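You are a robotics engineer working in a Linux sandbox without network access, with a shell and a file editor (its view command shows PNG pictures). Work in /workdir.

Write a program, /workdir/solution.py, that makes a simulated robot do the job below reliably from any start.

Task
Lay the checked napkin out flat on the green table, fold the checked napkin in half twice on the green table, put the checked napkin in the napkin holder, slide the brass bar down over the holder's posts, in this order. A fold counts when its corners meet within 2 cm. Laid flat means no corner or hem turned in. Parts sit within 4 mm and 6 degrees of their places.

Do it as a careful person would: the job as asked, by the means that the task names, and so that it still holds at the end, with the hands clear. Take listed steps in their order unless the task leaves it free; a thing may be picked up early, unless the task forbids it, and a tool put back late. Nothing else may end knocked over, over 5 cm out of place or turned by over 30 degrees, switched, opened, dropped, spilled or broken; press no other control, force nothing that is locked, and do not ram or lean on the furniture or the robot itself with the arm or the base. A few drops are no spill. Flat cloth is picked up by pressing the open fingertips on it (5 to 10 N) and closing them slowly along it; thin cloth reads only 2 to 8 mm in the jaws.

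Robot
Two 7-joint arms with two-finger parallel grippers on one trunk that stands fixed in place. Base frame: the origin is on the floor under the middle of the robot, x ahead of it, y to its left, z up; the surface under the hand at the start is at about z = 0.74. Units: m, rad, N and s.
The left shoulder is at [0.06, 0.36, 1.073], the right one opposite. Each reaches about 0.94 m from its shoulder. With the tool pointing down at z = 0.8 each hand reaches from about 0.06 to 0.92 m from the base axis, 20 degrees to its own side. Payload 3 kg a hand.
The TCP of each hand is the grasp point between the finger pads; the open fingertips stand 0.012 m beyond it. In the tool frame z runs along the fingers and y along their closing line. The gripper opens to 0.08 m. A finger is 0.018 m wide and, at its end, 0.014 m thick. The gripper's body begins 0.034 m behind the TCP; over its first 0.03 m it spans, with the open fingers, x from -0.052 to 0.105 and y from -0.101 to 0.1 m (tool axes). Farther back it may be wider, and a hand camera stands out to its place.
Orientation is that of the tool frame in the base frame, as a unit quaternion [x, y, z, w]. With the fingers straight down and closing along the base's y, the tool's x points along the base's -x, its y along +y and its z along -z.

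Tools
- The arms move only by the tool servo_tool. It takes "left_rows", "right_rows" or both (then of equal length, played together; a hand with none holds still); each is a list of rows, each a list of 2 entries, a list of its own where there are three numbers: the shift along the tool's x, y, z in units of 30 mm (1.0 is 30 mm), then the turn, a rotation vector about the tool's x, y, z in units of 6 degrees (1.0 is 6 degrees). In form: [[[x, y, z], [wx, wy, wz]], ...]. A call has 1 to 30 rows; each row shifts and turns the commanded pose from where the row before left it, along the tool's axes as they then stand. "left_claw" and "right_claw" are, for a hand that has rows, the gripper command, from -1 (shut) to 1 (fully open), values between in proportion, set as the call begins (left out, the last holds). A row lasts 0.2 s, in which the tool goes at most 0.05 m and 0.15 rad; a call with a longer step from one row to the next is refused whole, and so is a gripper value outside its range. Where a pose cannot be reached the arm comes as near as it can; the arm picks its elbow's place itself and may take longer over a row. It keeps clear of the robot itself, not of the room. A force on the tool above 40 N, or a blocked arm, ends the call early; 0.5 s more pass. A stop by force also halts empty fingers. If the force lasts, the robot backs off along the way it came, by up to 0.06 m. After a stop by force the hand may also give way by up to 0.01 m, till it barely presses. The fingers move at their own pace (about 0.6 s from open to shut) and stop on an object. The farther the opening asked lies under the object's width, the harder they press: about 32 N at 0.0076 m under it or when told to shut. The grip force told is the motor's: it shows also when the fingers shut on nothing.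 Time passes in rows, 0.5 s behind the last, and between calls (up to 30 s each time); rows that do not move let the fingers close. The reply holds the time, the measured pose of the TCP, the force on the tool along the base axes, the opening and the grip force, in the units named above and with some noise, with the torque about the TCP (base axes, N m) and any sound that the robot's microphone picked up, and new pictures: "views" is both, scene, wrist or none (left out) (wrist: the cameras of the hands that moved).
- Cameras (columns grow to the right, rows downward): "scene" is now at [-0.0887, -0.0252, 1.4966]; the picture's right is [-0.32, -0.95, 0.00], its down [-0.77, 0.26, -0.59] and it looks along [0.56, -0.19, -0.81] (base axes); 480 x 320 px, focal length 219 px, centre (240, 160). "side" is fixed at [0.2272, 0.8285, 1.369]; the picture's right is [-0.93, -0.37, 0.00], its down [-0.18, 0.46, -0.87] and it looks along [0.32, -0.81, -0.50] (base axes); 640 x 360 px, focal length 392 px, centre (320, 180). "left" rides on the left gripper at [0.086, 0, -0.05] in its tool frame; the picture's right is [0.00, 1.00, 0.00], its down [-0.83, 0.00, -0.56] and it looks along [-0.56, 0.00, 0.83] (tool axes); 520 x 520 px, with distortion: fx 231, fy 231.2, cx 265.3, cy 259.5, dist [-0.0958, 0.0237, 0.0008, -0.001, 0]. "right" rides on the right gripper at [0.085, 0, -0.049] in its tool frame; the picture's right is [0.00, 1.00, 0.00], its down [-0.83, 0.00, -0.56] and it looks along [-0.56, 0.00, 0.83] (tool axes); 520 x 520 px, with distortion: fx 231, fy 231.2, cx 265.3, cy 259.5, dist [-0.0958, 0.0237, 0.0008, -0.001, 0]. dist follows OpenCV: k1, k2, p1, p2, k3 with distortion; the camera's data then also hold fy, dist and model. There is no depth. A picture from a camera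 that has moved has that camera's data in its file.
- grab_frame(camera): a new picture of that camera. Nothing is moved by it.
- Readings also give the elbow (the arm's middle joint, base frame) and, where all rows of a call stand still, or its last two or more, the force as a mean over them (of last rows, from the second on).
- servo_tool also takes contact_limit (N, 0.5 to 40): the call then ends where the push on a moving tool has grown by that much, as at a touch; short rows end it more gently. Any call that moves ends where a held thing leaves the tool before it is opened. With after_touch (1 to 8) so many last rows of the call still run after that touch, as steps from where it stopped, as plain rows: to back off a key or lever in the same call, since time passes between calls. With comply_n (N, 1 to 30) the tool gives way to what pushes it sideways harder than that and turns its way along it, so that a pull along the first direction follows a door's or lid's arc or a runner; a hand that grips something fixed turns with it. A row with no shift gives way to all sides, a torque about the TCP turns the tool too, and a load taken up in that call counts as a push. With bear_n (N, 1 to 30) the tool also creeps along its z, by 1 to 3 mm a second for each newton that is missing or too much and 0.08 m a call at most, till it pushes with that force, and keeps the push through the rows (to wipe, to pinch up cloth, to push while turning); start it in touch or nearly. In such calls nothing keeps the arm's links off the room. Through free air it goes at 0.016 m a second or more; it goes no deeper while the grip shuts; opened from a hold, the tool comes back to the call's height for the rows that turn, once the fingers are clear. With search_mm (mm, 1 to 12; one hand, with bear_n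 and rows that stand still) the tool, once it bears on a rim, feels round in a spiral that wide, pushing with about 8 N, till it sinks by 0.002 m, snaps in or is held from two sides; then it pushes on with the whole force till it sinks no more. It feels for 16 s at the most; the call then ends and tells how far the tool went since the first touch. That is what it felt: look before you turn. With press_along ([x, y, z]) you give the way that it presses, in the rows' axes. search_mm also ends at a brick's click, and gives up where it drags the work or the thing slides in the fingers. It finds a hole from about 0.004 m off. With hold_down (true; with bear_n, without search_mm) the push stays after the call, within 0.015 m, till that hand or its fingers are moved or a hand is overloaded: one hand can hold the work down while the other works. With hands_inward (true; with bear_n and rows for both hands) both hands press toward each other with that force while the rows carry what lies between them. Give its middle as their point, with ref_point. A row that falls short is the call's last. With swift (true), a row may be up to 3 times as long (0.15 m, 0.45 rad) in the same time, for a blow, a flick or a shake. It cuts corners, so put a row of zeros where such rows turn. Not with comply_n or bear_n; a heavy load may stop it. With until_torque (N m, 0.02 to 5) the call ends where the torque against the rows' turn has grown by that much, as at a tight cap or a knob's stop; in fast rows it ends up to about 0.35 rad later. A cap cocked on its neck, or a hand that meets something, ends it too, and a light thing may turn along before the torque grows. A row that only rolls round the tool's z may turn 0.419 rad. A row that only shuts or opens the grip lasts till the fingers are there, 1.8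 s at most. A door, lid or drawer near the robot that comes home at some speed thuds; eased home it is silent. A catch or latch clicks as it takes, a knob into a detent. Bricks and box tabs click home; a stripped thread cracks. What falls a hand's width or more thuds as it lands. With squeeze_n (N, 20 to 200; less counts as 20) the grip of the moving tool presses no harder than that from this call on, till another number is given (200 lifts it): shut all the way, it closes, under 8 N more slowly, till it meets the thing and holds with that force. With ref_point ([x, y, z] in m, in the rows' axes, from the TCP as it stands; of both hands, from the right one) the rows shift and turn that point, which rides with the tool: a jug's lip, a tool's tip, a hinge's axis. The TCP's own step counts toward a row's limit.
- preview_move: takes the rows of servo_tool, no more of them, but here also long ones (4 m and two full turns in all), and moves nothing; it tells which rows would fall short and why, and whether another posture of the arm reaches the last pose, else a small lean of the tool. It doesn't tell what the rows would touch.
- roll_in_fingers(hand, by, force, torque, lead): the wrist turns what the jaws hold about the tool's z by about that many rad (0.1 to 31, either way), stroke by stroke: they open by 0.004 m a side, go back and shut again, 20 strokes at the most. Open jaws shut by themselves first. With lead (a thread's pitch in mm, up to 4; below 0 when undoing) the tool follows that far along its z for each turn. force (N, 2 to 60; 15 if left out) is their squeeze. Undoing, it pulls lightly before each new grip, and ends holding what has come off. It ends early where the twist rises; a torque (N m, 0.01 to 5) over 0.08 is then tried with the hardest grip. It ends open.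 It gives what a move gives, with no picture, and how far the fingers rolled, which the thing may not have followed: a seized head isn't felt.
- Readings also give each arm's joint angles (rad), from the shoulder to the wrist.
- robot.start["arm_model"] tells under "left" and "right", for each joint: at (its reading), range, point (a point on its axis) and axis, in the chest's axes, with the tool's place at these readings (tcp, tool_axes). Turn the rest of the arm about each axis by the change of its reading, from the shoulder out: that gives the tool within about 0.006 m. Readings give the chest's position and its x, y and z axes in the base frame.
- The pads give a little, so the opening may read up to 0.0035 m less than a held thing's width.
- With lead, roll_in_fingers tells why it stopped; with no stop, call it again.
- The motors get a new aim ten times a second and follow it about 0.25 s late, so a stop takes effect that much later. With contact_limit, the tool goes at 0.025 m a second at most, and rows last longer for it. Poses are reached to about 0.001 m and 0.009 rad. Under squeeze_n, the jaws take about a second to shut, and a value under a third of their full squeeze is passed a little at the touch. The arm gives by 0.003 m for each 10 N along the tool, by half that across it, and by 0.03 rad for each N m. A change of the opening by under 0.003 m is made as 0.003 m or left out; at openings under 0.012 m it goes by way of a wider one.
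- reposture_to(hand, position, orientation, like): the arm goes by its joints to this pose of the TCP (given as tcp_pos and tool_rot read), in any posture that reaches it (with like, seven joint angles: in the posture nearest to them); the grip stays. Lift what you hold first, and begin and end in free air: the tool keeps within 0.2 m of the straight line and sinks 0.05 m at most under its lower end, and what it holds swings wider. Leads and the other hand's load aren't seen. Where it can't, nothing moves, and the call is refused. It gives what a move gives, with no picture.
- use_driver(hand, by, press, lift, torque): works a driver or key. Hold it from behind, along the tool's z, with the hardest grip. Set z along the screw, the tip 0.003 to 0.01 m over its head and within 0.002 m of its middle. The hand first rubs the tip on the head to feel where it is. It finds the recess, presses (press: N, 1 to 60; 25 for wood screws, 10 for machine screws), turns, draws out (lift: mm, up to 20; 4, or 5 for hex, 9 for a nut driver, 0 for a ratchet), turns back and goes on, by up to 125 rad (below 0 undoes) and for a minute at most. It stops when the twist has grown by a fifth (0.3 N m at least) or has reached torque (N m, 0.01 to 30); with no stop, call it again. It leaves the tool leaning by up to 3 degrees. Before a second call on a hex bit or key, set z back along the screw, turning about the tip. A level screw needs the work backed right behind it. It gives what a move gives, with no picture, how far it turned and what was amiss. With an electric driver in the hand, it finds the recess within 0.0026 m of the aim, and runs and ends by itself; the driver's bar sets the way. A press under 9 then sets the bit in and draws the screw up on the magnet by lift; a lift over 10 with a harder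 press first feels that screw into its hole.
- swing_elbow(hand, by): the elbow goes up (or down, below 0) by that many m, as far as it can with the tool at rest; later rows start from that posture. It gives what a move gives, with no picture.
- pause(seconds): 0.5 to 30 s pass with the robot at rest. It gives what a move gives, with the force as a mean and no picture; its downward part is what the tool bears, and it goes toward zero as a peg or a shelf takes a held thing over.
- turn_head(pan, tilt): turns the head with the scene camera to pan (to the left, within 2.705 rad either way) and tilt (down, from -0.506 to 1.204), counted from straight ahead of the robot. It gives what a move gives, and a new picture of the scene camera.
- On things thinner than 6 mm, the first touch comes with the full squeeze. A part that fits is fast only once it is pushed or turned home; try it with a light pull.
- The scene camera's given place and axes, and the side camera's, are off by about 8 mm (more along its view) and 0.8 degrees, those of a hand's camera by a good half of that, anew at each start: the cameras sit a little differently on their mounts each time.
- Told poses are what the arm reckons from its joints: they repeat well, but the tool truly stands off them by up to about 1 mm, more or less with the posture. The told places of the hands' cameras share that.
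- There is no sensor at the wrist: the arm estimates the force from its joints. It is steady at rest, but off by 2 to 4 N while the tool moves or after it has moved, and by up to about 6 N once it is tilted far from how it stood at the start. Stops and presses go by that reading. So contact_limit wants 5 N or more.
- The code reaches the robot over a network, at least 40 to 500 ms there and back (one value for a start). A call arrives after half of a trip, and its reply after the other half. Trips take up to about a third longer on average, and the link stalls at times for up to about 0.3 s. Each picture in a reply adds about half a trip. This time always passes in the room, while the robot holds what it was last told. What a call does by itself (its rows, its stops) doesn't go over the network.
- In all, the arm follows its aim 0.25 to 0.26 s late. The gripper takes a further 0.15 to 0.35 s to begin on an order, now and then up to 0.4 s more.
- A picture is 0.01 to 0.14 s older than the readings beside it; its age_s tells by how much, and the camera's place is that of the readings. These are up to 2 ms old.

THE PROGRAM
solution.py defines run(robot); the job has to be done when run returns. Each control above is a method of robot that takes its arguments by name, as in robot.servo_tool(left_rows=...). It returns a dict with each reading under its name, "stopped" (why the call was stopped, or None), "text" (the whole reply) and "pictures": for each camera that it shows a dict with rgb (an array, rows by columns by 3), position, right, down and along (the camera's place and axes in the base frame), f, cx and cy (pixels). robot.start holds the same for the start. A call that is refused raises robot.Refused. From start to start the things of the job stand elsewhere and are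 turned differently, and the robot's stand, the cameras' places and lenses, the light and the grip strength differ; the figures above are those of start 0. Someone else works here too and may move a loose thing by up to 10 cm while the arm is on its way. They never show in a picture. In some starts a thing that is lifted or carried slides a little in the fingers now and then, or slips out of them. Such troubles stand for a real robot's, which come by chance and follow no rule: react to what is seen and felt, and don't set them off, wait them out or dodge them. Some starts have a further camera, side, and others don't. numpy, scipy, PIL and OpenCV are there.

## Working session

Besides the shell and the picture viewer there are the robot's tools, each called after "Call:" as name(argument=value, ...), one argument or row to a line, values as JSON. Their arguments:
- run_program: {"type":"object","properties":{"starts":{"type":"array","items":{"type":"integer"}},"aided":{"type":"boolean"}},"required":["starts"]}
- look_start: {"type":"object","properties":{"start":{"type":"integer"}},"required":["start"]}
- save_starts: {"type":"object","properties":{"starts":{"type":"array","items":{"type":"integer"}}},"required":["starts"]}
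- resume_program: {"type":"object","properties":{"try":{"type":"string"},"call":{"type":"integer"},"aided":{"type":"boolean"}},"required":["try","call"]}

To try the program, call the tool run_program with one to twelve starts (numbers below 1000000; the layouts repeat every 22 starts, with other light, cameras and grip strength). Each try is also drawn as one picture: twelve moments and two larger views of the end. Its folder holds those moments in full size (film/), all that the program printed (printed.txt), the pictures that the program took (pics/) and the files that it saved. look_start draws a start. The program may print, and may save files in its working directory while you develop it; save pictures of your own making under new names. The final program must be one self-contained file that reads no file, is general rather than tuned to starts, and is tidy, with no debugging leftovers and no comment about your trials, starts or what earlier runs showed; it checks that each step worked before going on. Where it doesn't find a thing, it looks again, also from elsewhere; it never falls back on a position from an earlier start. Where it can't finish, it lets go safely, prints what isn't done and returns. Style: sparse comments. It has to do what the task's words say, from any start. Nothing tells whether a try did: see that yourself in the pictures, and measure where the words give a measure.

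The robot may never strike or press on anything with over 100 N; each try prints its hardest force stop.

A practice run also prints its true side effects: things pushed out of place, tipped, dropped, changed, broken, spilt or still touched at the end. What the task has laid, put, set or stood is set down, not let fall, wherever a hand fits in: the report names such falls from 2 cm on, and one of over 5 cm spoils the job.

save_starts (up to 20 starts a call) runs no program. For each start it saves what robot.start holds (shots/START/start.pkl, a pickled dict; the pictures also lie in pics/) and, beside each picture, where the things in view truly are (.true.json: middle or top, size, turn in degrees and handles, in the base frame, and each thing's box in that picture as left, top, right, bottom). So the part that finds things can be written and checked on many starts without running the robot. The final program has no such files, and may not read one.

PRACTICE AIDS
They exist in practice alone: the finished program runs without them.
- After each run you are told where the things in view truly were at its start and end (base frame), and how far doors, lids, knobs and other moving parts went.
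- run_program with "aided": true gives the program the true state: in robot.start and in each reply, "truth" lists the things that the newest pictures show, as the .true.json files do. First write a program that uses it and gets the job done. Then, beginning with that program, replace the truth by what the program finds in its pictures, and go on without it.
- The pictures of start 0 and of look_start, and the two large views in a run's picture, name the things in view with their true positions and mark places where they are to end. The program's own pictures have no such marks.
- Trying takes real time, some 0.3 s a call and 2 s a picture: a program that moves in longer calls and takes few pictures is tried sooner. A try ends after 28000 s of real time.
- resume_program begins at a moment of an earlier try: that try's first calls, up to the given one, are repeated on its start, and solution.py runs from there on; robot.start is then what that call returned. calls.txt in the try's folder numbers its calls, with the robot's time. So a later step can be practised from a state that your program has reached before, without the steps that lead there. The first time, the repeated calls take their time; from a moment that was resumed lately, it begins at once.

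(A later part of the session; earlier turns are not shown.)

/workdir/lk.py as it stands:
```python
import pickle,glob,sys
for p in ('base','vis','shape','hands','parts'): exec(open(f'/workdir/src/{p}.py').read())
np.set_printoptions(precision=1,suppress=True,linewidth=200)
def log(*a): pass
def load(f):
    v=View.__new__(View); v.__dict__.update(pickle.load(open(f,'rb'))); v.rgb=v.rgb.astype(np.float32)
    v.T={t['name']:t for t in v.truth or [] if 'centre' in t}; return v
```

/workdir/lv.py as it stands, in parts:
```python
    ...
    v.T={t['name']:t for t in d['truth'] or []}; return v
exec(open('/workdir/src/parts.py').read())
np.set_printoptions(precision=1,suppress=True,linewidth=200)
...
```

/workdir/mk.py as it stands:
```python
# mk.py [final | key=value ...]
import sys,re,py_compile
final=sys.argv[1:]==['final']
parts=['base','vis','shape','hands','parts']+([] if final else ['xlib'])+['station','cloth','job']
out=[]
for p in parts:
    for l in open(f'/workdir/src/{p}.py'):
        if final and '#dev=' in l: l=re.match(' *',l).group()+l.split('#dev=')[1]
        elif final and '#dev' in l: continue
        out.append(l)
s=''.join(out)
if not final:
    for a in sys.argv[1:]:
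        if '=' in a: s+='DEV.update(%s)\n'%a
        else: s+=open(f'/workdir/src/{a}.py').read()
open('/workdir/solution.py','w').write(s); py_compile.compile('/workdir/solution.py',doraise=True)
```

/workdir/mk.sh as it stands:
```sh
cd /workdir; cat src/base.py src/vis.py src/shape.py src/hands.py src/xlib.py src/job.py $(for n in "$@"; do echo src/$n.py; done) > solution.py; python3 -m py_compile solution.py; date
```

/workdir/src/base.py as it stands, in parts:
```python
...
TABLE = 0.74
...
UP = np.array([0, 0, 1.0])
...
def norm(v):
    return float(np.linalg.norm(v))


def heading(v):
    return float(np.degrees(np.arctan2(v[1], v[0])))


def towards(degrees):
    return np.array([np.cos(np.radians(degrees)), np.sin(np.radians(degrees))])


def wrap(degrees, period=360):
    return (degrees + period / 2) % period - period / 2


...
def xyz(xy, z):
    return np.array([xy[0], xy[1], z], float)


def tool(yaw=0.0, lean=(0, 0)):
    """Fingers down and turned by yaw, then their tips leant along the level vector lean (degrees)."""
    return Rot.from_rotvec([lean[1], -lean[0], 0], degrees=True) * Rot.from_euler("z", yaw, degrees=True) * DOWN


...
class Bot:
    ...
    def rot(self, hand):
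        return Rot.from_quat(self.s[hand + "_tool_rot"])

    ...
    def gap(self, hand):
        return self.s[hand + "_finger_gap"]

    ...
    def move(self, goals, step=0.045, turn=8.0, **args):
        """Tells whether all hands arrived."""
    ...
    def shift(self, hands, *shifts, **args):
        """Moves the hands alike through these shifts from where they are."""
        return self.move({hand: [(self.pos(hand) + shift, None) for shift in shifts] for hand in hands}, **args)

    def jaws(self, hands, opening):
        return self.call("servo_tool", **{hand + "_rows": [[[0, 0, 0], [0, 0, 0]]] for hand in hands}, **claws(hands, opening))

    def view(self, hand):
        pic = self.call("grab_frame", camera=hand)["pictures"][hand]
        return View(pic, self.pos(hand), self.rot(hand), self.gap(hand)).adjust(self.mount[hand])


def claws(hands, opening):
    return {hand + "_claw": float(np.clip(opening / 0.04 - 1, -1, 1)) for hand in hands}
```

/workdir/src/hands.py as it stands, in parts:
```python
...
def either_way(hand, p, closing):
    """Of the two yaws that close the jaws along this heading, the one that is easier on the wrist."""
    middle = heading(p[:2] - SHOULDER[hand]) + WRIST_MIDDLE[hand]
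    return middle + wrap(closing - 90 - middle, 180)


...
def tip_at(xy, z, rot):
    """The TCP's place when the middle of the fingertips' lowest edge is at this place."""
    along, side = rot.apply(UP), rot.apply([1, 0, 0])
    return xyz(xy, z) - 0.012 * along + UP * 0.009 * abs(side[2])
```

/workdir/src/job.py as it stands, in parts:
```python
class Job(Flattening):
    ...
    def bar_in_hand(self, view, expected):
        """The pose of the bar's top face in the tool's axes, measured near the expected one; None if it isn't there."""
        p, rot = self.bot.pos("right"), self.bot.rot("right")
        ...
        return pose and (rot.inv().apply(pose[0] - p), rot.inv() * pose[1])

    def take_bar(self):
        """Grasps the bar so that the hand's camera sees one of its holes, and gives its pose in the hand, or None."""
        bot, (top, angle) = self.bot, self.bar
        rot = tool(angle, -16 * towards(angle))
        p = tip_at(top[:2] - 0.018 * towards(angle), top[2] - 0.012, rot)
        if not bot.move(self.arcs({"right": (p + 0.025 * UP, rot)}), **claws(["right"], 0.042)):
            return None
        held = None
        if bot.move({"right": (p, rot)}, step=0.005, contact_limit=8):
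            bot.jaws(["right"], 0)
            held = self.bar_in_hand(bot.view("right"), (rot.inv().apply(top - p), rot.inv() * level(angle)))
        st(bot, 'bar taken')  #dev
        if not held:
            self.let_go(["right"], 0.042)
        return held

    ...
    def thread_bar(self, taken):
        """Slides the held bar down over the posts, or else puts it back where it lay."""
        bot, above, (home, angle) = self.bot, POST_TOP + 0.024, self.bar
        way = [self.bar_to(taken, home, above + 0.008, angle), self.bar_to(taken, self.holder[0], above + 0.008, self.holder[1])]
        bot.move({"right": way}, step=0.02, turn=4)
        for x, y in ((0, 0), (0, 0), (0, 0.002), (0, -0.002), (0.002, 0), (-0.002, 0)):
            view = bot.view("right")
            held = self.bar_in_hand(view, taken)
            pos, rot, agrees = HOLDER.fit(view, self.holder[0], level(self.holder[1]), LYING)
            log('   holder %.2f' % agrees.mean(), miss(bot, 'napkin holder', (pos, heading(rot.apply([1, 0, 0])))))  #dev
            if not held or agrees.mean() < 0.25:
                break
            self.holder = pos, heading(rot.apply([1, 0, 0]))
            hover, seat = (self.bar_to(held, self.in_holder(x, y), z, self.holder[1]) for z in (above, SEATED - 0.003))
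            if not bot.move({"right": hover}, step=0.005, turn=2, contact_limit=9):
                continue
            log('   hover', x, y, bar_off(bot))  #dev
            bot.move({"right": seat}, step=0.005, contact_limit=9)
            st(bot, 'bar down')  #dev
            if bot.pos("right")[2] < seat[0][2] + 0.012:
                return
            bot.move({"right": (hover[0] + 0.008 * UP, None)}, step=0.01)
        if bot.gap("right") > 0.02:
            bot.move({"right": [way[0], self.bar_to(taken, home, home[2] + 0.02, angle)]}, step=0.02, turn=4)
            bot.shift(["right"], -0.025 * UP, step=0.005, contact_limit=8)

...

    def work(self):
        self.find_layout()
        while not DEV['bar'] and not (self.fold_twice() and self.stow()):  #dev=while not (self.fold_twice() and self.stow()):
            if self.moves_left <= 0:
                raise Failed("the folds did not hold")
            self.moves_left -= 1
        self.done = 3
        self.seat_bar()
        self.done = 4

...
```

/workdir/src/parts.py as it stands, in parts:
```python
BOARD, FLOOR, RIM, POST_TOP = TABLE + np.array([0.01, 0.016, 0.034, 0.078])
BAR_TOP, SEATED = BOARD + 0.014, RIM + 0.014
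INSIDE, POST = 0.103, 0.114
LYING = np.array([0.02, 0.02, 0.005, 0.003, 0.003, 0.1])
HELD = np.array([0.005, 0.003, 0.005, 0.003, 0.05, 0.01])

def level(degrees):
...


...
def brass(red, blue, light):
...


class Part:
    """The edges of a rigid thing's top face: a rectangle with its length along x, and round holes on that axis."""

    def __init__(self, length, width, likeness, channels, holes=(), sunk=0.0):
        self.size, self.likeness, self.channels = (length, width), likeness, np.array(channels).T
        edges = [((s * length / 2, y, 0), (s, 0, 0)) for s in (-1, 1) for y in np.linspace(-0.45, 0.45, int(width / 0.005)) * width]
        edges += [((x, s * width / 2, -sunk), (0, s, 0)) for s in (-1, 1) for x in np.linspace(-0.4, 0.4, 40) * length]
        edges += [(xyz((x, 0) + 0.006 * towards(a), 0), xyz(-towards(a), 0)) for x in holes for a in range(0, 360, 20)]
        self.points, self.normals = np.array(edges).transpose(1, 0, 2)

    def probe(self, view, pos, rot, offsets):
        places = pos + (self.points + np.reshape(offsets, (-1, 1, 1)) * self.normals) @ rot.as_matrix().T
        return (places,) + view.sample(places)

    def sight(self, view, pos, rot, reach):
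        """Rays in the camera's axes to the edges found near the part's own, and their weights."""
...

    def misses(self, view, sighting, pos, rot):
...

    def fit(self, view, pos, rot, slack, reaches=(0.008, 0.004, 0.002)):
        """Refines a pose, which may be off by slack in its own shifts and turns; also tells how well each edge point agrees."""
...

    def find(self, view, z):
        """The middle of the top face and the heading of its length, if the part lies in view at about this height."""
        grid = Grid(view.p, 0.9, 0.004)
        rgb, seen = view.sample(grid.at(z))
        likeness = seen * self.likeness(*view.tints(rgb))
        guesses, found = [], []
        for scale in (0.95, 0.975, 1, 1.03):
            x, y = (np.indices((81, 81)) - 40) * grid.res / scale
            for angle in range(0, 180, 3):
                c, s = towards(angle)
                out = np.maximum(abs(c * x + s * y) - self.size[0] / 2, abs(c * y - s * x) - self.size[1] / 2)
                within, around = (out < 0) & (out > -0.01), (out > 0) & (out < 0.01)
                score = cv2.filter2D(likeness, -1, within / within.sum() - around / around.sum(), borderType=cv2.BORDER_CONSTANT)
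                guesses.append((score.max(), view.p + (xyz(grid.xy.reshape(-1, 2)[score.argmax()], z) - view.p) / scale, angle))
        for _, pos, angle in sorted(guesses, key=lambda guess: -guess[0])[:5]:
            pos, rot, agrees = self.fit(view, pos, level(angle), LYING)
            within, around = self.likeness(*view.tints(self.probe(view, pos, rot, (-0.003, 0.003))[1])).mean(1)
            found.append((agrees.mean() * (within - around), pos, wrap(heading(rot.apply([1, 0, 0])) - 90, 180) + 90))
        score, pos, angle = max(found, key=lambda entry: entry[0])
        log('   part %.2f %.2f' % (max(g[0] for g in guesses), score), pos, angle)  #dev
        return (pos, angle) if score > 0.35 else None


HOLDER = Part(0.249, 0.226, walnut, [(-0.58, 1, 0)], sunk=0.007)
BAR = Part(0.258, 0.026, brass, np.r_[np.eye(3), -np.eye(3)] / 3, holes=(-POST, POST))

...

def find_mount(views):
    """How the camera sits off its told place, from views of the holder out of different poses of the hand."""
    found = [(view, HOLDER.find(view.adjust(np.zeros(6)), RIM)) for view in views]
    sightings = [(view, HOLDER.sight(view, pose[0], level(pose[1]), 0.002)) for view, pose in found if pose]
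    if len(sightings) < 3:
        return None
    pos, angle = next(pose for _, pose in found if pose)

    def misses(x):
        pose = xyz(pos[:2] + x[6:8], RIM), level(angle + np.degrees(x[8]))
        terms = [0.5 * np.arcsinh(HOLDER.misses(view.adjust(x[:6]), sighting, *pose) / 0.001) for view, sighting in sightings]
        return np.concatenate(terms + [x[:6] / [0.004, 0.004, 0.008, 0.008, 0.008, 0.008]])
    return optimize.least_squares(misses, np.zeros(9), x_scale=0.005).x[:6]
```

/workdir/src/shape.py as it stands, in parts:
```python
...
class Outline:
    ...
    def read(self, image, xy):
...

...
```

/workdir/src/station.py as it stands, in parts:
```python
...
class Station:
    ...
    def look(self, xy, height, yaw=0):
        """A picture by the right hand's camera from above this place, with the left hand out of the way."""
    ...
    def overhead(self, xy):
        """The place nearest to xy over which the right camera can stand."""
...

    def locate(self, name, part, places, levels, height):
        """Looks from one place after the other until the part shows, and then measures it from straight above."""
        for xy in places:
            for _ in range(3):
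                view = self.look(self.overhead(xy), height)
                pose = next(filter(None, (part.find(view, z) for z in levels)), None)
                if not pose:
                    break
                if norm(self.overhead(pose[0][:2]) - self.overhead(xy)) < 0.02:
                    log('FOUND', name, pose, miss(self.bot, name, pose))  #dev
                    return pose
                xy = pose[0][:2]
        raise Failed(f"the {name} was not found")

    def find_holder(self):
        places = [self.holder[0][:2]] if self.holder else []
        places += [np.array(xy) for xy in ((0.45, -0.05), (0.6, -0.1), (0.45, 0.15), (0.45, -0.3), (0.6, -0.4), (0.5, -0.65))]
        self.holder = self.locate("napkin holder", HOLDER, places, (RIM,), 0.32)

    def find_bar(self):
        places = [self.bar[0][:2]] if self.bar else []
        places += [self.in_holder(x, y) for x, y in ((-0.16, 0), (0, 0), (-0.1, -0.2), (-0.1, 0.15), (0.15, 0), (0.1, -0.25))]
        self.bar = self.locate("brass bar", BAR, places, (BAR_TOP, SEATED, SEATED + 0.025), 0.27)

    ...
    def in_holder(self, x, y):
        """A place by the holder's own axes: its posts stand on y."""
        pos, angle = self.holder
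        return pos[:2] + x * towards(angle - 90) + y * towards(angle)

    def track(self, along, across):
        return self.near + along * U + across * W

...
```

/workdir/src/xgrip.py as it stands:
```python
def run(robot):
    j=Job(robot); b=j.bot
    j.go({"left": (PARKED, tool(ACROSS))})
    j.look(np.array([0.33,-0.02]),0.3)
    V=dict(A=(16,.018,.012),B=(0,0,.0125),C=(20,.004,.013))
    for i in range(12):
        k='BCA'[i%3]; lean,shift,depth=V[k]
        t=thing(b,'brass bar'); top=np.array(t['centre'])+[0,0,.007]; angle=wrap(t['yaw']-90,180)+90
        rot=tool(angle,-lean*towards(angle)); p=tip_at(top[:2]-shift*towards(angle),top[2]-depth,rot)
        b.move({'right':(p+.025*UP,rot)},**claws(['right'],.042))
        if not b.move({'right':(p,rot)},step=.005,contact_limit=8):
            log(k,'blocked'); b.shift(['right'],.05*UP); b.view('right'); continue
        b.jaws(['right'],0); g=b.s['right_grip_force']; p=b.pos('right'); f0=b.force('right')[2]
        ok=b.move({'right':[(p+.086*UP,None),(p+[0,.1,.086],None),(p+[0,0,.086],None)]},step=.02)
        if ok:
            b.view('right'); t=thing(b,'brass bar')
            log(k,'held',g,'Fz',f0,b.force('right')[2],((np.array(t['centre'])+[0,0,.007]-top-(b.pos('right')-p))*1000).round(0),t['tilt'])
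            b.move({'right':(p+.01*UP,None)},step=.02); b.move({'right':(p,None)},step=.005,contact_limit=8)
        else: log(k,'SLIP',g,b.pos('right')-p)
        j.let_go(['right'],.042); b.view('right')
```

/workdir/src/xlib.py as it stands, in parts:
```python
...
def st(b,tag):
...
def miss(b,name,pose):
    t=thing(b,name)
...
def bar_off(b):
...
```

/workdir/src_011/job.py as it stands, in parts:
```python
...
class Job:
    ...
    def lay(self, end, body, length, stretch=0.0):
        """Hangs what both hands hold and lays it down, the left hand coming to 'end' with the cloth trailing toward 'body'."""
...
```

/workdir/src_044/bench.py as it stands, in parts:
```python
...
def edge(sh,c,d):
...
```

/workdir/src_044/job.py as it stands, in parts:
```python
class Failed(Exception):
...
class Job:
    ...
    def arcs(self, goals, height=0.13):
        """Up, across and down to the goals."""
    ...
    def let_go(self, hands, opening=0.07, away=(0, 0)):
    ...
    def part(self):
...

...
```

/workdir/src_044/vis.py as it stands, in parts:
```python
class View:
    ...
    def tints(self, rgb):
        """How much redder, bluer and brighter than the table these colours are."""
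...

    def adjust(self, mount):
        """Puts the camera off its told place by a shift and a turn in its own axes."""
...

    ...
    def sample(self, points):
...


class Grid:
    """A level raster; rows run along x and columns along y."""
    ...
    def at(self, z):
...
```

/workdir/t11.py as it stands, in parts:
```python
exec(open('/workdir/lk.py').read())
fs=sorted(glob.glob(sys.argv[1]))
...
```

```bash
cd /workdir && cat > t12.py <<'E'
exec(open('/workdir/lk.py').read())
V=[load(f) for s in (0,1,2,3,4,5,6,9,10,12) for f in sorted(glob.glob(f'runs/048_start{s}/k*held.pkl'))[:2]]
V=[v for v in V if 'brass bar' in v.T and v.T['brass bar']['tilt']<=1]
src=open('src/parts.py').read()
for L,Wd,r in ((.258,.026,.006),(.257,.025,.006),(.257,.025,.0057),(.257,.025,.0055),(.258,.0254,.0057)):
    exec(src.replace('0.006 * towards(a)','%f * towards(a)'%r).replace('Part(0.258, 0.026','Part(%f, %f'%(L,Wd)))
    E=[];A=[]
    for v in V:
        t=v.T['brass bar']; top=np.array(t['centre'])+[0,0,.007]; rot=level(wrap(t['yaw']-90,180)+90)
        p,q,a=BAR.fit(v,top,rot,HELD,(0.003,0.002,0.001))
        E.append(np.r_[rot.inv().apply(p+q.apply([-POST,0,0])-top-rot.apply([-POST,0,0]))*1000,(p-top)[2]*1000,(rot.inv()*q).as_rotvec(degrees=True)[1:]])
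        s=BAR.sight(v,p,q,.001); m=BAR.misses(v,s,p,q)/np.maximum(s[1],1e-3); ok=s[1]>.8
        A.append([np.median(m[i][ok[i]])*1000 if ok[i].any() else 0 for i in (np.arange(5),np.arange(10,90),np.arange(90,108))])
    E=np.array(E); print(L,Wd,r,len(E),'mean',E.mean(0),'sd',E.std(0),'res',np.mean(A,0).round(2).tolist())
E=[]
for v in V:
    if v.T['brass bar']['centre'][2]>.8:
        h=v.T['napkin holder']; hp=xyz(h['centre'],RIM); p,q,a=HOLDER.fit(v,hp,level(wrap(h['yaw']-90,180)+90),LYING); E.append((p-hp)*1000)
print(np.mean(E,0),np.std(E,0))
E
python3 t12.py
```

```text
0.258 0.026 0.006 13 mean [-1.6  0.5 -5.  -0.2 -2.4  0.2] sd [0.6 1.2 1.8 1.7 0.5 0.3] res [-0.25, 0.0, -0.13]
0.257 0.025 0.006 13 mean [-0.8  0.4 -2.1  4.2 -3.2  0.1] sd [0.6 1.1 1.1 0.9 0.6 0.3] res [-0.2, 0.0, -0.0]
0.257 0.025 0.0057 13 mean [-0.3  0.4 -1.   3.3 -2.1  0.2] sd [0.7 1.1 0.8 1.  0.6 0.3] res [-0.28, 0.0, -0.18]
0.257 0.025 0.0055 13 mean [ 0.   0.4 -0.4  2.8 -1.6  0.1] sd [0.6 1.1 0.7 0.9 0.5 0.3] res [-0.26, -0.02, -0.21]
0.258 0.0254 0.0057 13 mean [-0.7  0.4 -2.4  1.8 -2.1  0.2] sd [0.6 1.1 0.9 1.2 0.5 0.3] res [-0.29, 0.0, -0.19]
[-0.4  2.   1.2] [0. 0. 0.]
```

```bash
cd /workdir && cat lv.py; ls runs/048_start5/pics | head -20; cat runs/048_start5/pics/$(ls runs/048_start5/pics | grep json | tail -1) | head -c 900; python3 - <<'E'
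s=open('/workdir/src/parts.py').read()
a=s.index('class Part:'); b=s.index('    def probe(')
s=s[:a]+'''def rectangle(length, width, span=0.4, sunk=0.0):
    """Points on the ends and the sides of a face that has its length along x, each with its outward normal."""
    ends = [((s * length / 2, y, 0), (s, 0, 0)) for s in (-1, 1) for y in np.linspace(-0.45, 0.45, int(width / 0.005)) * width]
    return ends + [((x, s * width / 2, -sunk), (0, s, 0)) for s in (-1, 1) for x in np.linspace(-span, span, 40) * length]


def hole(x):
    return [(xyz((x, 0) + 0.0056 * towards(a), 0), xyz(-towards(a), 0)) for a in range(0, 360, 20)]


class Part:
    """A rigid thing, known by the edges of its top face, its colour, and the colour steps that show its edges."""

    def __init__(self, edges, likeness, steps):
        self.points, self.normals = np.array(edges).transpose(1, 0, 2)
        self.likeness, self.steps = likeness, np.array(steps).T

'''+s[b:]
s=s.replace('self.channels','self.steps')
a=s.index('    def find(self'); b=s.index('def find_mount(')
s=s[:a]+'''    def find(self, view, low, high):
        """The middle of the top face and the heading of its length, if the part lies in view between these heights."""
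        grid, half = Grid(view.p, 0.9, 0.004), self.points.max(0)
        x, y = (np.indices((81, 81)) - 40) * grid.res
        guesses, found = [], [(0, None, None)]
        for z in np.arange(low, high, 0.008):
            rgb, seen = view.sample(grid.at(z))
            likeness = seen * self.likeness(*view.tints(rgb))
            for angle in range(0, 180, 3):
                c, s = towards(angle)
                out = np.maximum(abs(c * x + s * y) - half[0], abs(c * y - s * x) - half[1])
                within, around = (out < 0) & (out > -0.01), (out > 0) & (out < 0.01)
                score = cv2.filter2D(likeness, -1, within / within.sum() - around / around.sum(), borderType=cv2.BORDER_CONSTANT)
                guesses.append((score.max(), xyz(grid.xy.reshape(-1, 2)[score.argmax()], z), angle))
        for _, pos, angle in sorted(guesses, key=lambda guess: -guess[0])[:8]:
            pos, rot, agrees = self.fit(view, pos, level(angle), LYING)
            within, around = self.likeness(*view.tints(self.probe(view, pos, rot, (-0.003, 0.003))[1])).mean(1)
            if low < pos[2] < high:
                found.append((agrees.mean() * (within - around), pos, wrap(heading(rot.apply([1, 0, 0])) - 90, 180) + 90))
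        score, pos, angle = max(found, key=lambda entry: entry[0])
        log('   part %.2f %.2f' % (max(g[0] for g in guesses), score), pos, angle)  #dev
        return (pos, angle) if score > 0.35 else None


ANY_STEP = np.r_[np.eye(3), -np.eye(3)] / 3
HOLDER = Part(rectangle(0.249, 0.226, sunk=0.007), walnut, [(-0.58, 1, 0)])
BAR = Part(rectangle(0.258, 0.026) + hole(-POST) + hole(POST), brass, ANY_STEP)
BAR_END = Part([edge for edge in rectangle(0.257, 0.025, span=0.48) + hole(-POST) if edge[0][0] < -0.1], brass, ANY_STEP)


def find_holder_in(view):
    return HOLDER.find(view, RIM - 0.009, RIM + 0.009)


def find_bar_in(view):
    return BAR.find(view, TABLE + 0.008, POST_TOP + 0.02)


def find_held_bar(view, pos, rot):
    """The pose of the bar's top face, by the end and the hole next to the camera, if it lies near this pose."""
    def contrast(pose):
        rgb = BAR_END.probe(view, *pose, (-0.0008, 0.0008))[1]
        return np.minimum(np.linalg.norm(np.diff(np.log(rgb + 10), axis=0), axis=2), 0.6).mean()
    guesses = [(pos + rot.apply([x, y, 0]), rot * Rot.from_euler("y", pitch, degrees=True))
               for x in np.arange(-0.025, 0.0251, 0.001) for y in (-0.001, 0, 0.001) for pitch in range(-12, 13, 2)]
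    pose = BAR_END.fit(view, *max(guesses, key=contrast), HELD, (0.003, 0.002, 0.001))[:2]
    log('   contrast %.2f' % contrast(pose))  #dev
    return pose if contrast(pose) > 0.35 else None


'''+s[b:]
s=s.replace('HELD = np.array([0.005, 0.003, 0.005, 0.003, 0.05, 0.01])','HELD = np.array([0.005, 0.003, 0.001, 0.003, 0.05, 0.002])')
s=s.replace('HOLDER.find(view.adjust(np.zeros(6)), RIM)','find_holder_in(view.adjust(np.zeros(6)))')
open('/workdir/src/parts.py','w').write(s)
s=open('/workdir/src/station.py').read()
s=s.replace('def locate(self, name, part, places, levels, height):','def locate(self, name, finder, places, height):').replace('until the part shows','until the thing shows')
s=s.replace('''                view = self.look(self.overhead(xy), height)
                pose = next(filter(None, (part.find(view, z) for z in levels)), None)
''','''                pose = finder(self.look(self.overhead(xy), height))
''')
s=s.replace('HOLDER, places, (RIM,), 0.32','find_holder_in, places, 0.32').replace('BAR, places, (BAR_TOP, SEATED, SEATED + 0.025), 0.27','find_bar_in, places, 0.27')
open('/workdir/src/station.py','w').write(s)
E
cat > t12.py <<'E'
exec(open('/workdir/lk.py').read())
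import time
C=[]
def log(*a): C.append(a[0][-4:])
for s in (0,1,2,3,4,5,6,9,10,12):
  for f in sorted(glob.glob(f'runs/048_start{s}/k*held.pkl'))[:6 if s==3 else 3]:
    v=load(f)
    if 'brass bar' not in v.T: continue
    t=v.T['brass bar']; top=np.array(t['centre'])+[0,0,.007]; rot=level(wrap(t['yaw']-90,180)+90); C.clear(); t0=time.time()
    r=find_held_bar(v,top+rot.apply([.007,0,0]),rot); w=find_held_bar(v,top+rot.apply([.05,0,0]),rot)
    print(s,t['tilt'],C,r and (rot.inv().apply(r[0]+r[1].apply([-POST,0,0])-top-rot.apply([-POST,0,0]))*1000,(rot.inv()*r[1]).as_rotvec(degrees=True)[1:]),bool(w),'%.1f'%(time.time()-t0))
E
python3 t12.py
```

```text
import pickle,glob
exec(open('/workdir/src/base.py').read()); exec(open('/workdir/src/vis.py').read())
def load(f):
    d=pickle.load(open(f,'rb')); v=View(d['pic'],d['tcp'],Rot.from_quat(d['rot'])); v.d=d
    v.T={t['name']:t for t in d['truth'] or []}; return v
exec(open('/workdir/src/parts.py').read())
np.set_printoptions(precision=1,suppress=True,linewidth=200)
def err(pose,t):
    if pose is None: return None
    return np.r_[(pose[0]-t['centre'])[:2]*1000,(pose[0][2]-.774)*1000,wrap(pose[1]-t['yaw'],180)]
AG=[]
def log(*a): AG.append(a[0][8:])
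000_left.json
000_left.png
000_right.json
000_right.png
000_scene.json
000_scene.png
000_side.json
000_side.png
004_right.json
004_right.png
006_right.json
006_right.png
008_right.json
008_right.png
011_right.json
011_right.png
013_right.json
013_right.png
016_right.json
016_right.png
{"position": [0.4416, -0.1255, 0.9103], "right": [-1.0, 0.0003, 0.0033], "down": [0.0012, 0.9625, 0.2713], "along": [-0.0031, 0.2713, -0.9625], "f": 231.0, "cx": 265.3, "cy": 259.5, "fy": 231.2, "dist": [-0.0958, 0.0237, 0.0008, -0.001, 0], "model": "radial", "age_s": 0.053}0 0 ['0.60', '0.31'] (array([ 0.1,  0.8, -2. ]), array([-1.3,  0. ])) False 0.3
0 4 ['0.60', '0.29'] (array([1.1, 0.4, 5.8]), array([2.8, 0. ])) False 0.3
0 0 ['0.54', '0.38'] (array([0.5, 0.9, 0.2]), array([ 0.1, -0. ])) True 0.3
1 0 ['0.57', '0.33'] (array([ 0. ,  1.5, -0.5]), array([-0.3, -0. ])) False 0.3
1 0 ['0.59', '0.44'] (array([-1.1,  1.9, -2.8]), array([-1.5, -0. ])) True 0.3
1 0 ['0.57', '0.33'] (array([-0.5,  1.9, -0.8]), array([-0.4,  0. ])) False 0.4
2 0 ['0.56', '0.34'] (array([ 0.7, -0.2, -0.7]), array([-0.4,  0. ])) False 0.3
2 1 ['0.58', '0.36'] (array([0.6, 1.1, 0.8]), array([ 0.2, -0. ])) True 0.3
2 0 ['0.37', '0.38'] (array([ -1.2,   2.4, -19. ]), array([-9.9, -0. ])) True 0.3
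3 0 ['0.59', '0.36'] (array([-0.4,  1.5, -1.5]), array([-0.9,  0. ])) True 0.3
3 2 ['0.60', '0.31'] (array([0.1, 0.9, 2.6]), array([1.1, 0. ])) False 0.3
3 0 ['0.60', '0.25'] (array([-0.4,  1.3, -2.7]), array([-1.6,  0. ])) False 0.3
3 0 ['0.44', '0.39'] (array([ 0.1,  0.6, -0.6]), array([-0.4, -0. ])) True 0.3
3 3 ['0.49', '0.36'] (array([ 0.3,  1.4, -4.1]), array([-2., -0.])) True 0.3
3 1 ['0.37', '0.31'] (array([23.4, -0.5, 24.6]), array([12.4,  0. ])) False 0.4
4 0 ['0.60', '0.37'] (array([-0.8, -0.6, -1.1]), array([-0.7,  0. ])) True 0.3
4 2 ['0.60', '0.31'] (array([-0. ,  0.2,  3.7]), array([ 1.7, -0. ])) False 0.3
4 0 ['0.52', '0.35'] (array([-0.6, -0.8, -0.5]), array([-0.4,  0. ])) False 0.3
5 0 ['0.59', '0.36'] (array([ 0.3,  0.3, -0.7]), array([-0.5,  0. ])) True 0.3
5 2 ['0.60', '0.32'] (array([0.4, 1.1, 3.1]), array([ 1.3, -0. ])) False 0.3
5 0 ['0.54', '0.37'] (array([-0.2,  0.2, -0.9]), array([-0.7,  0. ])) True 0.3
6 0 ['0.57', '0.35'] (array([-1.3,  0.2, -0.8]), array([-0.5, -0. ])) False 0.3
6 2 ['0.58', '0.39'] (array([-1.8,  2.4,  2.9]), array([ 1.2, -0. ])) True 0.3
6 0 ['0.32', '0.30'] None False 0.3
9 0 ['0.58', '0.31'] (array([-0.2, -0.4, -0.6]), array([-0.4,  0. ])) False 0.3
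9 0 ['0.56', '0.27'] (array([ 0.1,  0.1, -3.2]), array([-1.9,  0. ])) False 0.3
10 0 ['0.56', '0.30'] (array([-0.6,  1.3, -1.6]), array([-1., -0.])) False 0.3
10 3 ['0.56', '0.28'] (array([0.4, 0.3, 4.1]), array([1.8, 0. ])) False 0.3
10 0 ['0.44', '0.35'] (array([0.2, 0.9, 0.7]), array([ 0.3, -0. ])) False 0.3
12 0 ['0.56', '0.33'] (array([-0.7, -2.3, -0.8]), array([-0.5,  0. ])) False 0.3
12 3 ['0.60', '0.29'] (array([-0.2, -0.1,  3.7]), array([ 1.6, -0. ])) False 0.3
12 0 ['0.34', '0.31'] None False 0.3
```

```bash
cd /workdir && python3 - <<'E'
s=open('src/parts.py').read()
s=s.replace('contrast(pose) > 0.35','contrast(pose) > 0.47')
open('src/parts.py','w').write(s)
s=open('src/job.py').read()
a=s.index('    def take_bar('); b=s.index('    def work(')
new='''    def draw_bar_back(self, shift):
        """Slides the bar away from the holder, with the fingertips on its top."""
        bot, (top, angle) = self.bot, self.bar
        rot = tool(either_way("right", top, angle))
        bot.move(self.arcs({"right": (tip_at(top, top[2] + 0.015, rot), rot)}), **claws(["right"], 0.06))
        if not bot.shift(["right"], -0.022 * UP, step=0.005, contact_limit=6):
            bot.shift(["right"], 0 * UP, 0 * UP, shift, step=0.004, bear_n=12)
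        st(bot, 'bar drawn')  #dev
        bot.shift(["right"], 0.05 * UP)

    def take_bar(self):
        """Grasps the bar so that the hand's camera sees one of its holes, and gives its pose in the hand, or None."""
        bot, (top, angle) = self.bot, self.bar
        rot = tool(angle, -16 * towards(angle))
        p = tip_at(top[:2] - 0.018 * towards(angle), top[2] - 0.012, rot)
        bot.move(self.arcs({"right": (p + 0.025 * UP, rot)}), **claws(["right"], 0.042))
        bot.move({"right": (p, rot)}, step=0.005, contact_limit=8)
        held = None
        if norm(bot.pos("right") - p) < 0.005:
            bot.jaws(["right"], 0)
            held = rot.inv().apply(top - bot.pos("right")), rot.inv() * level(angle)
            post_in_hole = abs(norm(top[:2] - POST * towards(angle) - self.in_holder(0, -POST))) < 0.01
            held = held if post_in_hole else self.bar_in_hand(bot.view("right"), held)
        st(bot, 'bar taken')  #dev
        return held

    def bar_to(self, held, xy, z, angle):
        """The hand's pose that puts the top face of the held bar there."""
        rot = level(angle) * held[1].inv()
        return xyz(xy, z) - rot.apply(held[0]), rot

    def thread_bar(self, taken):
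        """Slides the held bar down over the posts, or else puts it back where it lay."""
        bot, above, (home, angle) = self.bot, POST_TOP + 0.024, self.bar
        stations = [(home, above + 0.025, angle), (self.holder[0], above + 0.025, self.holder[1])]
        if self.holder_xy(home)[0] < -0.12 and abs(angle - self.holder[1]) < 25:
            low = ((-0.05, SEATED + 0.012), (-0.035, above + 0.004), (0, above + 0.004))
            stations = [(home, SEATED + 0.012, angle)] + [(self.in_holder(x, 0), z, self.holder[1]) for x, z in low]
        way = [self.bar_to(taken, *station) for station in stations]
        bot.move({"right": way}, step=0.025, turn=4)
        for x, y in ((0, 0), (0, 0), (0, 0.002), (0, -0.002), (0.002, 0), (-0.002, 0)):
            view = bot.view("right")
            held = self.bar_in_hand(view, taken)
            pos, rot, agrees = HOLDER.fit(view, self.holder[0], level(self.holder[1]), LYING)
            log('   holder %.2f' % agrees.mean(), miss(bot, 'napkin holder', (pos, heading(rot.apply([1, 0, 0])))))  #dev
            if not held or agrees.mean() < 0.3:
                break
            self.holder = pos, heading(rot.apply([1, 0, 0]))
            hover, seat = (self.bar_to(held, self.in_holder(x, y), z, self.holder[1]) for z in (above, SEATED - 0.002))
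            if not bot.move({"right": hover}, step=0.005, turn=2, contact_limit=9):
                continue
            log('   hover', x, y, bar_off(bot))  #dev
            bot.move({"right": seat}, step=0.005, contact_limit=9)
            st(bot, 'bar down')  #dev
            if bot.pos("right")[2] < seat[0][2] + 0.01 or bot.gap("right") < 0.02:
                return
            bot.move({"right": (hover[0] + 0.02 * UP, None)}, step=0.01)
        if bot.gap("right") > 0.02:
            bot.move({"right": way[::-1]}, step=0.02, turn=4)
            bot.move({"right": self.bar_to(taken, home, home[2] - 0.003, angle)}, step=0.005, contact_limit=8)

    def seat_bar(self):
        for _ in range(12):
            self.find_holder()
            self.find_bar()
            (x, y), z = self.holder_xy(self.bar[0]), self.bar[0][2]
            if abs(x) < 0.006 and abs(y) < 0.008 and z < SEATED + 0.008 and abs(self.bar[1] - self.holder[1]) < 2.5:
                return
            if z < RIM and 0.113 < abs(x) < 0.156:
                self.draw_bar_back(xyz(self.in_holder(0.165 * np.sign(x), y) - self.bar[0][:2], 0))
                continue
            held = self.take_bar()
            if held:
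                self.thread_bar(held)
            self.let_go(["right"], 0.042)
        raise Failed("the bar did not go over the posts")

'''
s=s[:a]+new+s[b:]
s=s.replace('abs(norm(top[:2] - POST * towards(angle) - self.in_holder(0, -POST)))','norm(top[:2] - POST * towards(angle) - self.in_holder(0, -POST))')
open('src/job.py','w').write(s)
s=open('src/station.py').read()
s=s.replace('''    def track(self, along''','''    def holder_xy(self, p):
        return level(90 - self.holder[1]).apply(xyz(p, RIM) - self.holder[0])[:2]

    def track(self, along''')
s=s.replace('''        pos, angle = self.holder
        return FLOOR if abs(level(-angle).apply(xyz(xy, RIM) - pos)).max() < INSIDE else TABLE''','''        return FLOOR if abs(self.holder_xy(xy)).max() < INSIDE else TABLE''')
open('src/station.py','w').write(s)
E
cat > bs.sh <<'E'
for d in $(ls -d /workdir/runs/$1* | sort -t t -k3 -n); do echo "${d##*start}: $(grep -E 'bar taken|left the tool|hover|bar down|bar drawn|FOUND brass|END|CRASH|contrast|passed its' $d/log.txt | sed -E 's/bar taken.* g([0-9.]+) ([0-9.]+)/T(\1)/; s/.*stopped in (row [0-9]+).*left the tool.*/SLIP/; s/.*passed its.*/FORCE/; s/ *hover (.*) \(array\(\[(.*)\]\).*/H[\2]/; s/bar down.*r \[.* ([0-9.]+) *\] Fz.*/D\1/; s/bar drawn.*/DRAWN/; s/FOUND brass.*\) (\[.*)/F\1/; s/contrast /c/' | tr '\n' ' ' | tr -s ' ')"; done
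E
python3 mk.py bar=True guard
```

```text
(no output)
```

Call:
run_program(
  starts=[1,3,7,8,9,11,12,13,14,15],
  aided=true,
)

```text
start 1: the program ran to its end; ended at 151 s after 75 calls; force stops 0; side effects: none; picture: runs/050_start1/film.png
truly, at the start (base frame, m): checked napkin middle [0.519, -0.756, 0.76], its own corners [[0.61, -0.705, 0.741], [0.564, -0.824, 0.752], [0.56, -0.811, 0.757], [0.453, -0.69, 0.741]], 25% lying open; green table top [0.596, -0.35, 0.74], turned -90.0 degrees; napkin holder top [0.442, -0.07, 0.756], turned -90.0 degrees; brass bar middle [0.277, -0.07, 0.757], turned -90.0 degrees; napkin holder middle [0.442, -0.07, 0.784], turned -90.0 degrees; slim maple board middle [0.405, -0.07, 0.745], turned -90.0 degrees
truly, at the end (base frame, m): checked napkin middle [0.519, -0.756, 0.76], its own corners [[0.61, -0.705, 0.741], [0.564, -0.824, 0.752], [0.56, -0.811, 0.757], [0.453, -0.69, 0.741]], 25% lying open; green table top [0.596, -0.35, 0.74], turned -90.0 degrees; napkin holder top [0.442, -0.07, 0.756], turned -90.0 degrees; brass bar middle [0.443, -0.069, 0.781], turned -90.0 degrees; napkin holder middle [0.442, -0.07, 0.784], turned -90.0 degrees; slim maple board middle [0.405, -0.07, 0.745], turned -90.0 degrees

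start 3: the program ran to its end; ended at 235 s after 117 calls; force stops 0; side effects: none; picture: runs/050_start3/film.png
truly, at the start (base frame, m): checked napkin middle [0.598, -0.76, 0.76], its own corners [[0.698, -0.708, 0.741], [0.639, -0.82, 0.741], [0.624, -0.823, 0.756], [0.471, -0.656, 0.741]], 29% lying open; green table top [0.596, -0.3, 0.74], turned -90.0 degrees; napkin holder top [0.442, -0.02, 0.756], turned -90.0 degrees; brass bar middle [0.277, -0.02, 0.757], turned -90.0 degrees; napkin holder middle [0.442, -0.02, 0.784], turned -90.0 degrees; slim maple board middle [0.405, -0.02, 0.745], turned -90.0 degrees
truly, at the end (base frame, m): checked napkin middle [0.598, -0.76, 0.76], its own corners [[0.698, -0.708, 0.741], [0.639, -0.82, 0.741], [0.624, -0.823, 0.756], [0.471, -0.656, 0.741]], 29% lying open; green table top [0.596, -0.3, 0.74], turned -90.0 degrees; napkin holder top [0.442, -0.02, 0.756], turned -90.0 degrees; brass bar middle [0.277, -0.02, 0.757], turned -90.0 degrees; slim maple board middle [0.405, -0.02, 0.745], turned -90.0 degrees; napkin holder middle [0.442, -0.02, 0.784], turned -90.0 degrees
Stopped: the bar did not go over the posts. Not done: sliding the bar over the posts.

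start 7: the program ran to its end; ended at 87 s after 44 calls; force stops 0; side effects: none; picture: runs/050_start7/film.png
truly, at the start (base frame, m): checked napkin middle [0.591, -0.734, 0.761], its own corners [[0.691, -0.693, 0.741], [0.62, -0.771, 0.74], [0.615, -0.762, 0.786], [0.457, -0.628, 0.741]], 29% lying open; green table top [0.596, -0.3, 0.74], turned -90.0 degrees; napkin holder top [0.442, -0.02, 0.756], turned -90.0 degrees; brass bar middle [0.267, 0.074, 0.757], turned -103.0 degrees; napkin holder middle [0.442, -0.02, 0.784], turned -90.0 degrees; slim maple board middle [0.405, -0.02, 0.745], turned -90.0 degrees
truly, at the end (base frame, m): checked napkin middle [0.591, -0.734, 0.761], its own corners [[0.691, -0.693, 0.741], [0.62, -0.771, 0.74], [0.615, -0.762, 0.786], [0.457, -0.628, 0.741]], 29% lying open; green table top [0.596, -0.3, 0.74], turned -90.0 degrees; napkin holder top [0.442, -0.02, 0.756], turned -90.0 degrees; brass bar middle [0.442, -0.019, 0.781], turned -90.0 degrees; napkin holder middle [0.442, -0.02, 0.784], turned -90.0 degrees; slim maple board middle [0.405, -0.02, 0.745], turned -90.0 degrees

start 8: the program ran to its end; ended at 81 s after 44 calls; force stops 0; side effects: none; picture: runs/050_start8/film.png
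truly, at the start (base frame, m): checked napkin middle [0.583, -0.72, 0.763], its own corners [[0.674, -0.669, 0.741], [0.669, -0.782, 0.741], [0.634, -0.823, 0.755], [0.493, -0.645, 0.741]], 27% lying open; green table top [0.646, -0.3, 0.74], turned -90.0 degrees; napkin holder top [0.492, -0.02, 0.756], turned -90.0 degrees; brass bar middle [0.327, -0.02, 0.757], turned -90.0 degrees; napkin holder middle [0.492, -0.02, 0.784], turned -90.0 degrees; slim maple board middle [0.455, -0.02, 0.745], turned -90.0 degrees
truly, at the end (base frame, m): checked napkin middle [0.583, -0.72, 0.763], its own corners [[0.674, -0.669, 0.741], [0.669, -0.782, 0.741], [0.634, -0.823, 0.755], [0.493, -0.645, 0.741]], 27% lying open; green table top [0.646, -0.3, 0.74], turned -90.0 degrees; napkin holder top [0.492, -0.02, 0.756], turned -90.0 degrees; brass bar middle [0.491, -0.019, 0.781], turned -90.0 degrees; napkin holder middle [0.492, -0.02, 0.784], turned -90.0 degrees; slim maple board middle [0.455, -0.02, 0.745], turned -90.0 degrees

start 9: the program ran to its end; ended at 256 s after 121 calls; force stops 3, the hardest at 40 N; side effects: none; picture: runs/050_start9/film.png
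truly, at the start (base frame, m): checked napkin middle [0.631, -0.789, 0.763], its own corners [[0.723, -0.776, 0.747], [0.648, -0.866, 0.741], [0.667, -0.858, 0.761], [0.587, -0.676, 0.741]], 21% lying open; green table top [0.596, -0.35, 0.74], turned -90.0 degrees; napkin holder top [0.442, -0.07, 0.756], turned -90.0 degrees; brass bar middle [0.277, -0.07, 0.757], turned -90.0 degrees; napkin holder middle [0.442, -0.07, 0.784], turned -90.0 degrees; slim maple board middle [0.405, -0.07, 0.745], turned -90.0 degrees
truly, at the end (base frame, m): checked napkin middle [0.631, -0.789, 0.763], its own corners [[0.723, -0.776, 0.747], [0.648, -0.866, 0.741], [0.667, -0.858, 0.761], [0.587, -0.676, 0.741]], 21% lying open; green table top [0.596, -0.35, 0.74], turned -90.0 degrees; napkin holder top [0.442, -0.07, 0.756], turned -90.0 degrees; brass bar middle [0.277, -0.07, 0.757], turned -90.0 degrees; slim maple board middle [0.405, -0.07, 0.745], turned -90.0 degrees; napkin holder middle [0.442, -0.07, 0.784], turned -90.0 degrees
Stopped: the bar did not go over the posts. Not done: sliding the bar over the posts.

start 11: the program ran to its end; ended at 91 s after 44 calls; force stops 0; side effects: none; picture: runs/050_start11/film.png
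truly, at the start (base frame, m): checked napkin middle [0.56, -0.775, 0.759], its own corners [[0.645, -0.724, 0.741], [0.623, -0.835, 0.761], [0.604, -0.877, 0.741], [0.488, -0.697, 0.741]], 27% lying open; green table top [0.596, -0.35, 0.74], turned -90.0 degrees; napkin holder top [0.442, -0.07, 0.756], turned -90.0 degrees; brass bar middle [0.277, -0.07, 0.757], turned -90.0 degrees; napkin holder middle [0.442, -0.07, 0.784], turned -90.0 degrees; slim maple board middle [0.405, -0.07, 0.745], turned -90.0 degrees
truly, at the end (base frame, m): checked napkin middle [0.56, -0.775, 0.759], its own corners [[0.645, -0.724, 0.741], [0.623, -0.835, 0.761], [0.604, -0.877, 0.741], [0.488, -0.697, 0.741]], 27% lying open; green table top [0.596, -0.35, 0.74], turned -90.0 degrees; napkin holder top [0.442, -0.07, 0.756], turned -90.0 degrees; brass bar middle [0.441, -0.069, 0.781], turned -90.0 degrees; napkin holder middle [0.442, -0.07, 0.784], turned -90.0 degrees; slim maple board middle [0.405, -0.07, 0.745], turned -90.0 degrees

start 12: the program ran to its end; ended at 82 s after 44 calls; force stops 0; side effects: none; picture: runs/050_start12/film.png
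truly, at the start (base frame, m): checked napkin middle [0.524, -0.735, 0.759], its own corners [[0.623, -0.712, 0.741], [0.545, -0.81, 0.741], [0.542, -0.845, 0.758], [0.48, -0.639, 0.741]], 26% lying open; green table top [0.646, -0.3, 0.74], turned -90.0 degrees; napkin holder top [0.492, -0.02, 0.756], turned -90.0 degrees; brass bar middle [0.327, -0.02, 0.757], turned -90.0 degrees; napkin holder middle [0.492, -0.02, 0.784], turned -90.0 degrees; slim maple board middle [0.455, -0.02, 0.745], turned -90.0 degrees
truly, at the end (base frame, m): checked napkin middle [0.524, -0.735, 0.759], its own corners [[0.623, -0.712, 0.741], [0.545, -0.81, 0.741], [0.542, -0.845, 0.758], [0.48, -0.639, 0.741]], 26% lying open; green table top [0.646, -0.3, 0.74], turned -90.0 degrees; napkin holder top [0.492, -0.02, 0.756], turned -90.0 degrees; brass bar middle [0.493, -0.019, 0.781], turned -90.0 degrees; napkin holder middle [0.492, -0.02, 0.784], turned -90.0 degrees; slim maple board middle [0.455, -0.02, 0.745], turned -90.0 degrees

start 13: the program ran to its end; ended at 92 s after 45 calls; force stops 0; side effects: none; picture: runs/050_start13/film.png
truly, at the start (base frame, m): checked napkin middle [0.61, -0.707, 0.759], its own corners [[0.71, -0.66, 0.741], [0.653, -0.765, 0.742], [0.659, -0.758, 0.756], [0.513, -0.616, 0.741]], 25% lying open; green table top [0.596, -0.3, 0.74], turned -90.0 degrees; napkin holder top [0.442, -0.02, 0.756], turned -90.0 degrees; brass bar middle [0.269, -0.097, 0.757], turned -85.0 degrees; napkin holder middle [0.442, -0.02, 0.784], turned -90.0 degrees; slim maple board middle [0.405, -0.02, 0.745], turned -90.0 degrees
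truly, at the end (base frame, m): checked napkin middle [0.61, -0.707, 0.759], its own corners [[0.71, -0.66, 0.741], [0.653, -0.765, 0.742], [0.659, -0.758, 0.756], [0.513, -0.616, 0.741]], 25% lying open; green table top [0.596, -0.3, 0.74], turned -90.0 degrees; napkin holder top [0.442, -0.02, 0.756], turned -90.0 degrees; brass bar middle [0.443, -0.019, 0.781], turned -90.0 degrees; napkin holder middle [0.442, -0.02, 0.784], turned -90.0 degrees; slim maple board middle [0.405, -0.02, 0.745], turned -90.0 degrees

start 14: the program ran to its end; ended at 288 s after 143 calls; force stops 0; side effects: none; picture: runs/050_start14/film.png
truly, at the start (base frame, m): checked napkin middle [0.552, -0.694, 0.764], its own corners [[0.648, -0.698, 0.741], [0.555, -0.765, 0.742], [0.533, -0.778, 0.76], [0.522, -0.577, 0.741]], 29% lying open; green table top [0.646, -0.3, 0.74], turned -90.0 degrees; napkin holder top [0.492, -0.02, 0.756], turned -90.0 degrees; brass bar middle [0.322, 0.056, 0.757], turned -104.0 degrees; napkin holder middle [0.492, -0.02, 0.784], turned -90.0 degrees; slim maple board middle [0.455, -0.02, 0.745], turned -90.0 degrees
truly, at the end (base frame, m): checked napkin middle [0.552, -0.694, 0.764], its own corners [[0.648, -0.698, 0.741], [0.555, -0.765, 0.742], [0.533, -0.778, 0.76], [0.522, -0.577, 0.741]], 29% lying open; green table top [0.646, -0.3, 0.74], turned -90.0 degrees; napkin holder top [0.492, -0.02, 0.756], turned -90.0 degrees; brass bar middle [0.331, 0.053, 0.757], turned -101.0 degrees; slim maple board middle [0.455, -0.02, 0.745], turned -90.0 degrees; napkin holder middle [0.492, -0.02, 0.784], turned -90.0 degrees
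Stopped: the bar did not go over the posts. Not done: sliding the bar over the posts.

start 15: the program ran to its end; ended at 90 s after 46 calls; force stops 0; side effects: none; picture: runs/050_start15/film.png
truly, at the start (base frame, m): checked napkin middle [0.548, -0.756, 0.76], its own corners [[0.644, -0.726, 0.741], [0.559, -0.805, 0.741], [0.551, -0.839, 0.77], [0.461, -0.622, 0.741]], 29% lying open; green table top [0.646, -0.3, 0.74], turned -90.0 degrees; napkin holder top [0.492, -0.02, 0.756], turned -90.0 degrees; brass bar middle [0.305, -0.006, 0.757], turned -70.0 degrees; napkin holder middle [0.492, -0.02, 0.784], turned -90.0 degrees; slim maple board middle [0.455, -0.02, 0.745], turned -90.0 degrees
truly, at the end (base frame, m): checked napkin middle [0.548, -0.756, 0.76], its own corners [[0.644, -0.726, 0.741], [0.559, -0.805, 0.741], [0.551, -0.839, 0.77], [0.461, -0.622, 0.741]], 29% lying open; green table top [0.646, -0.3, 0.74], turned -90.0 degrees; napkin holder top [0.492, -0.02, 0.756], turned -90.0 degrees; brass bar middle [0.491, -0.019, 0.781], turned -90.0 degrees; napkin holder middle [0.492, -0.02, 0.784], turned -90.0 degrees; slim maple board middle [0.455, -0.02, 0.745], turned -90.0 degrees
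```

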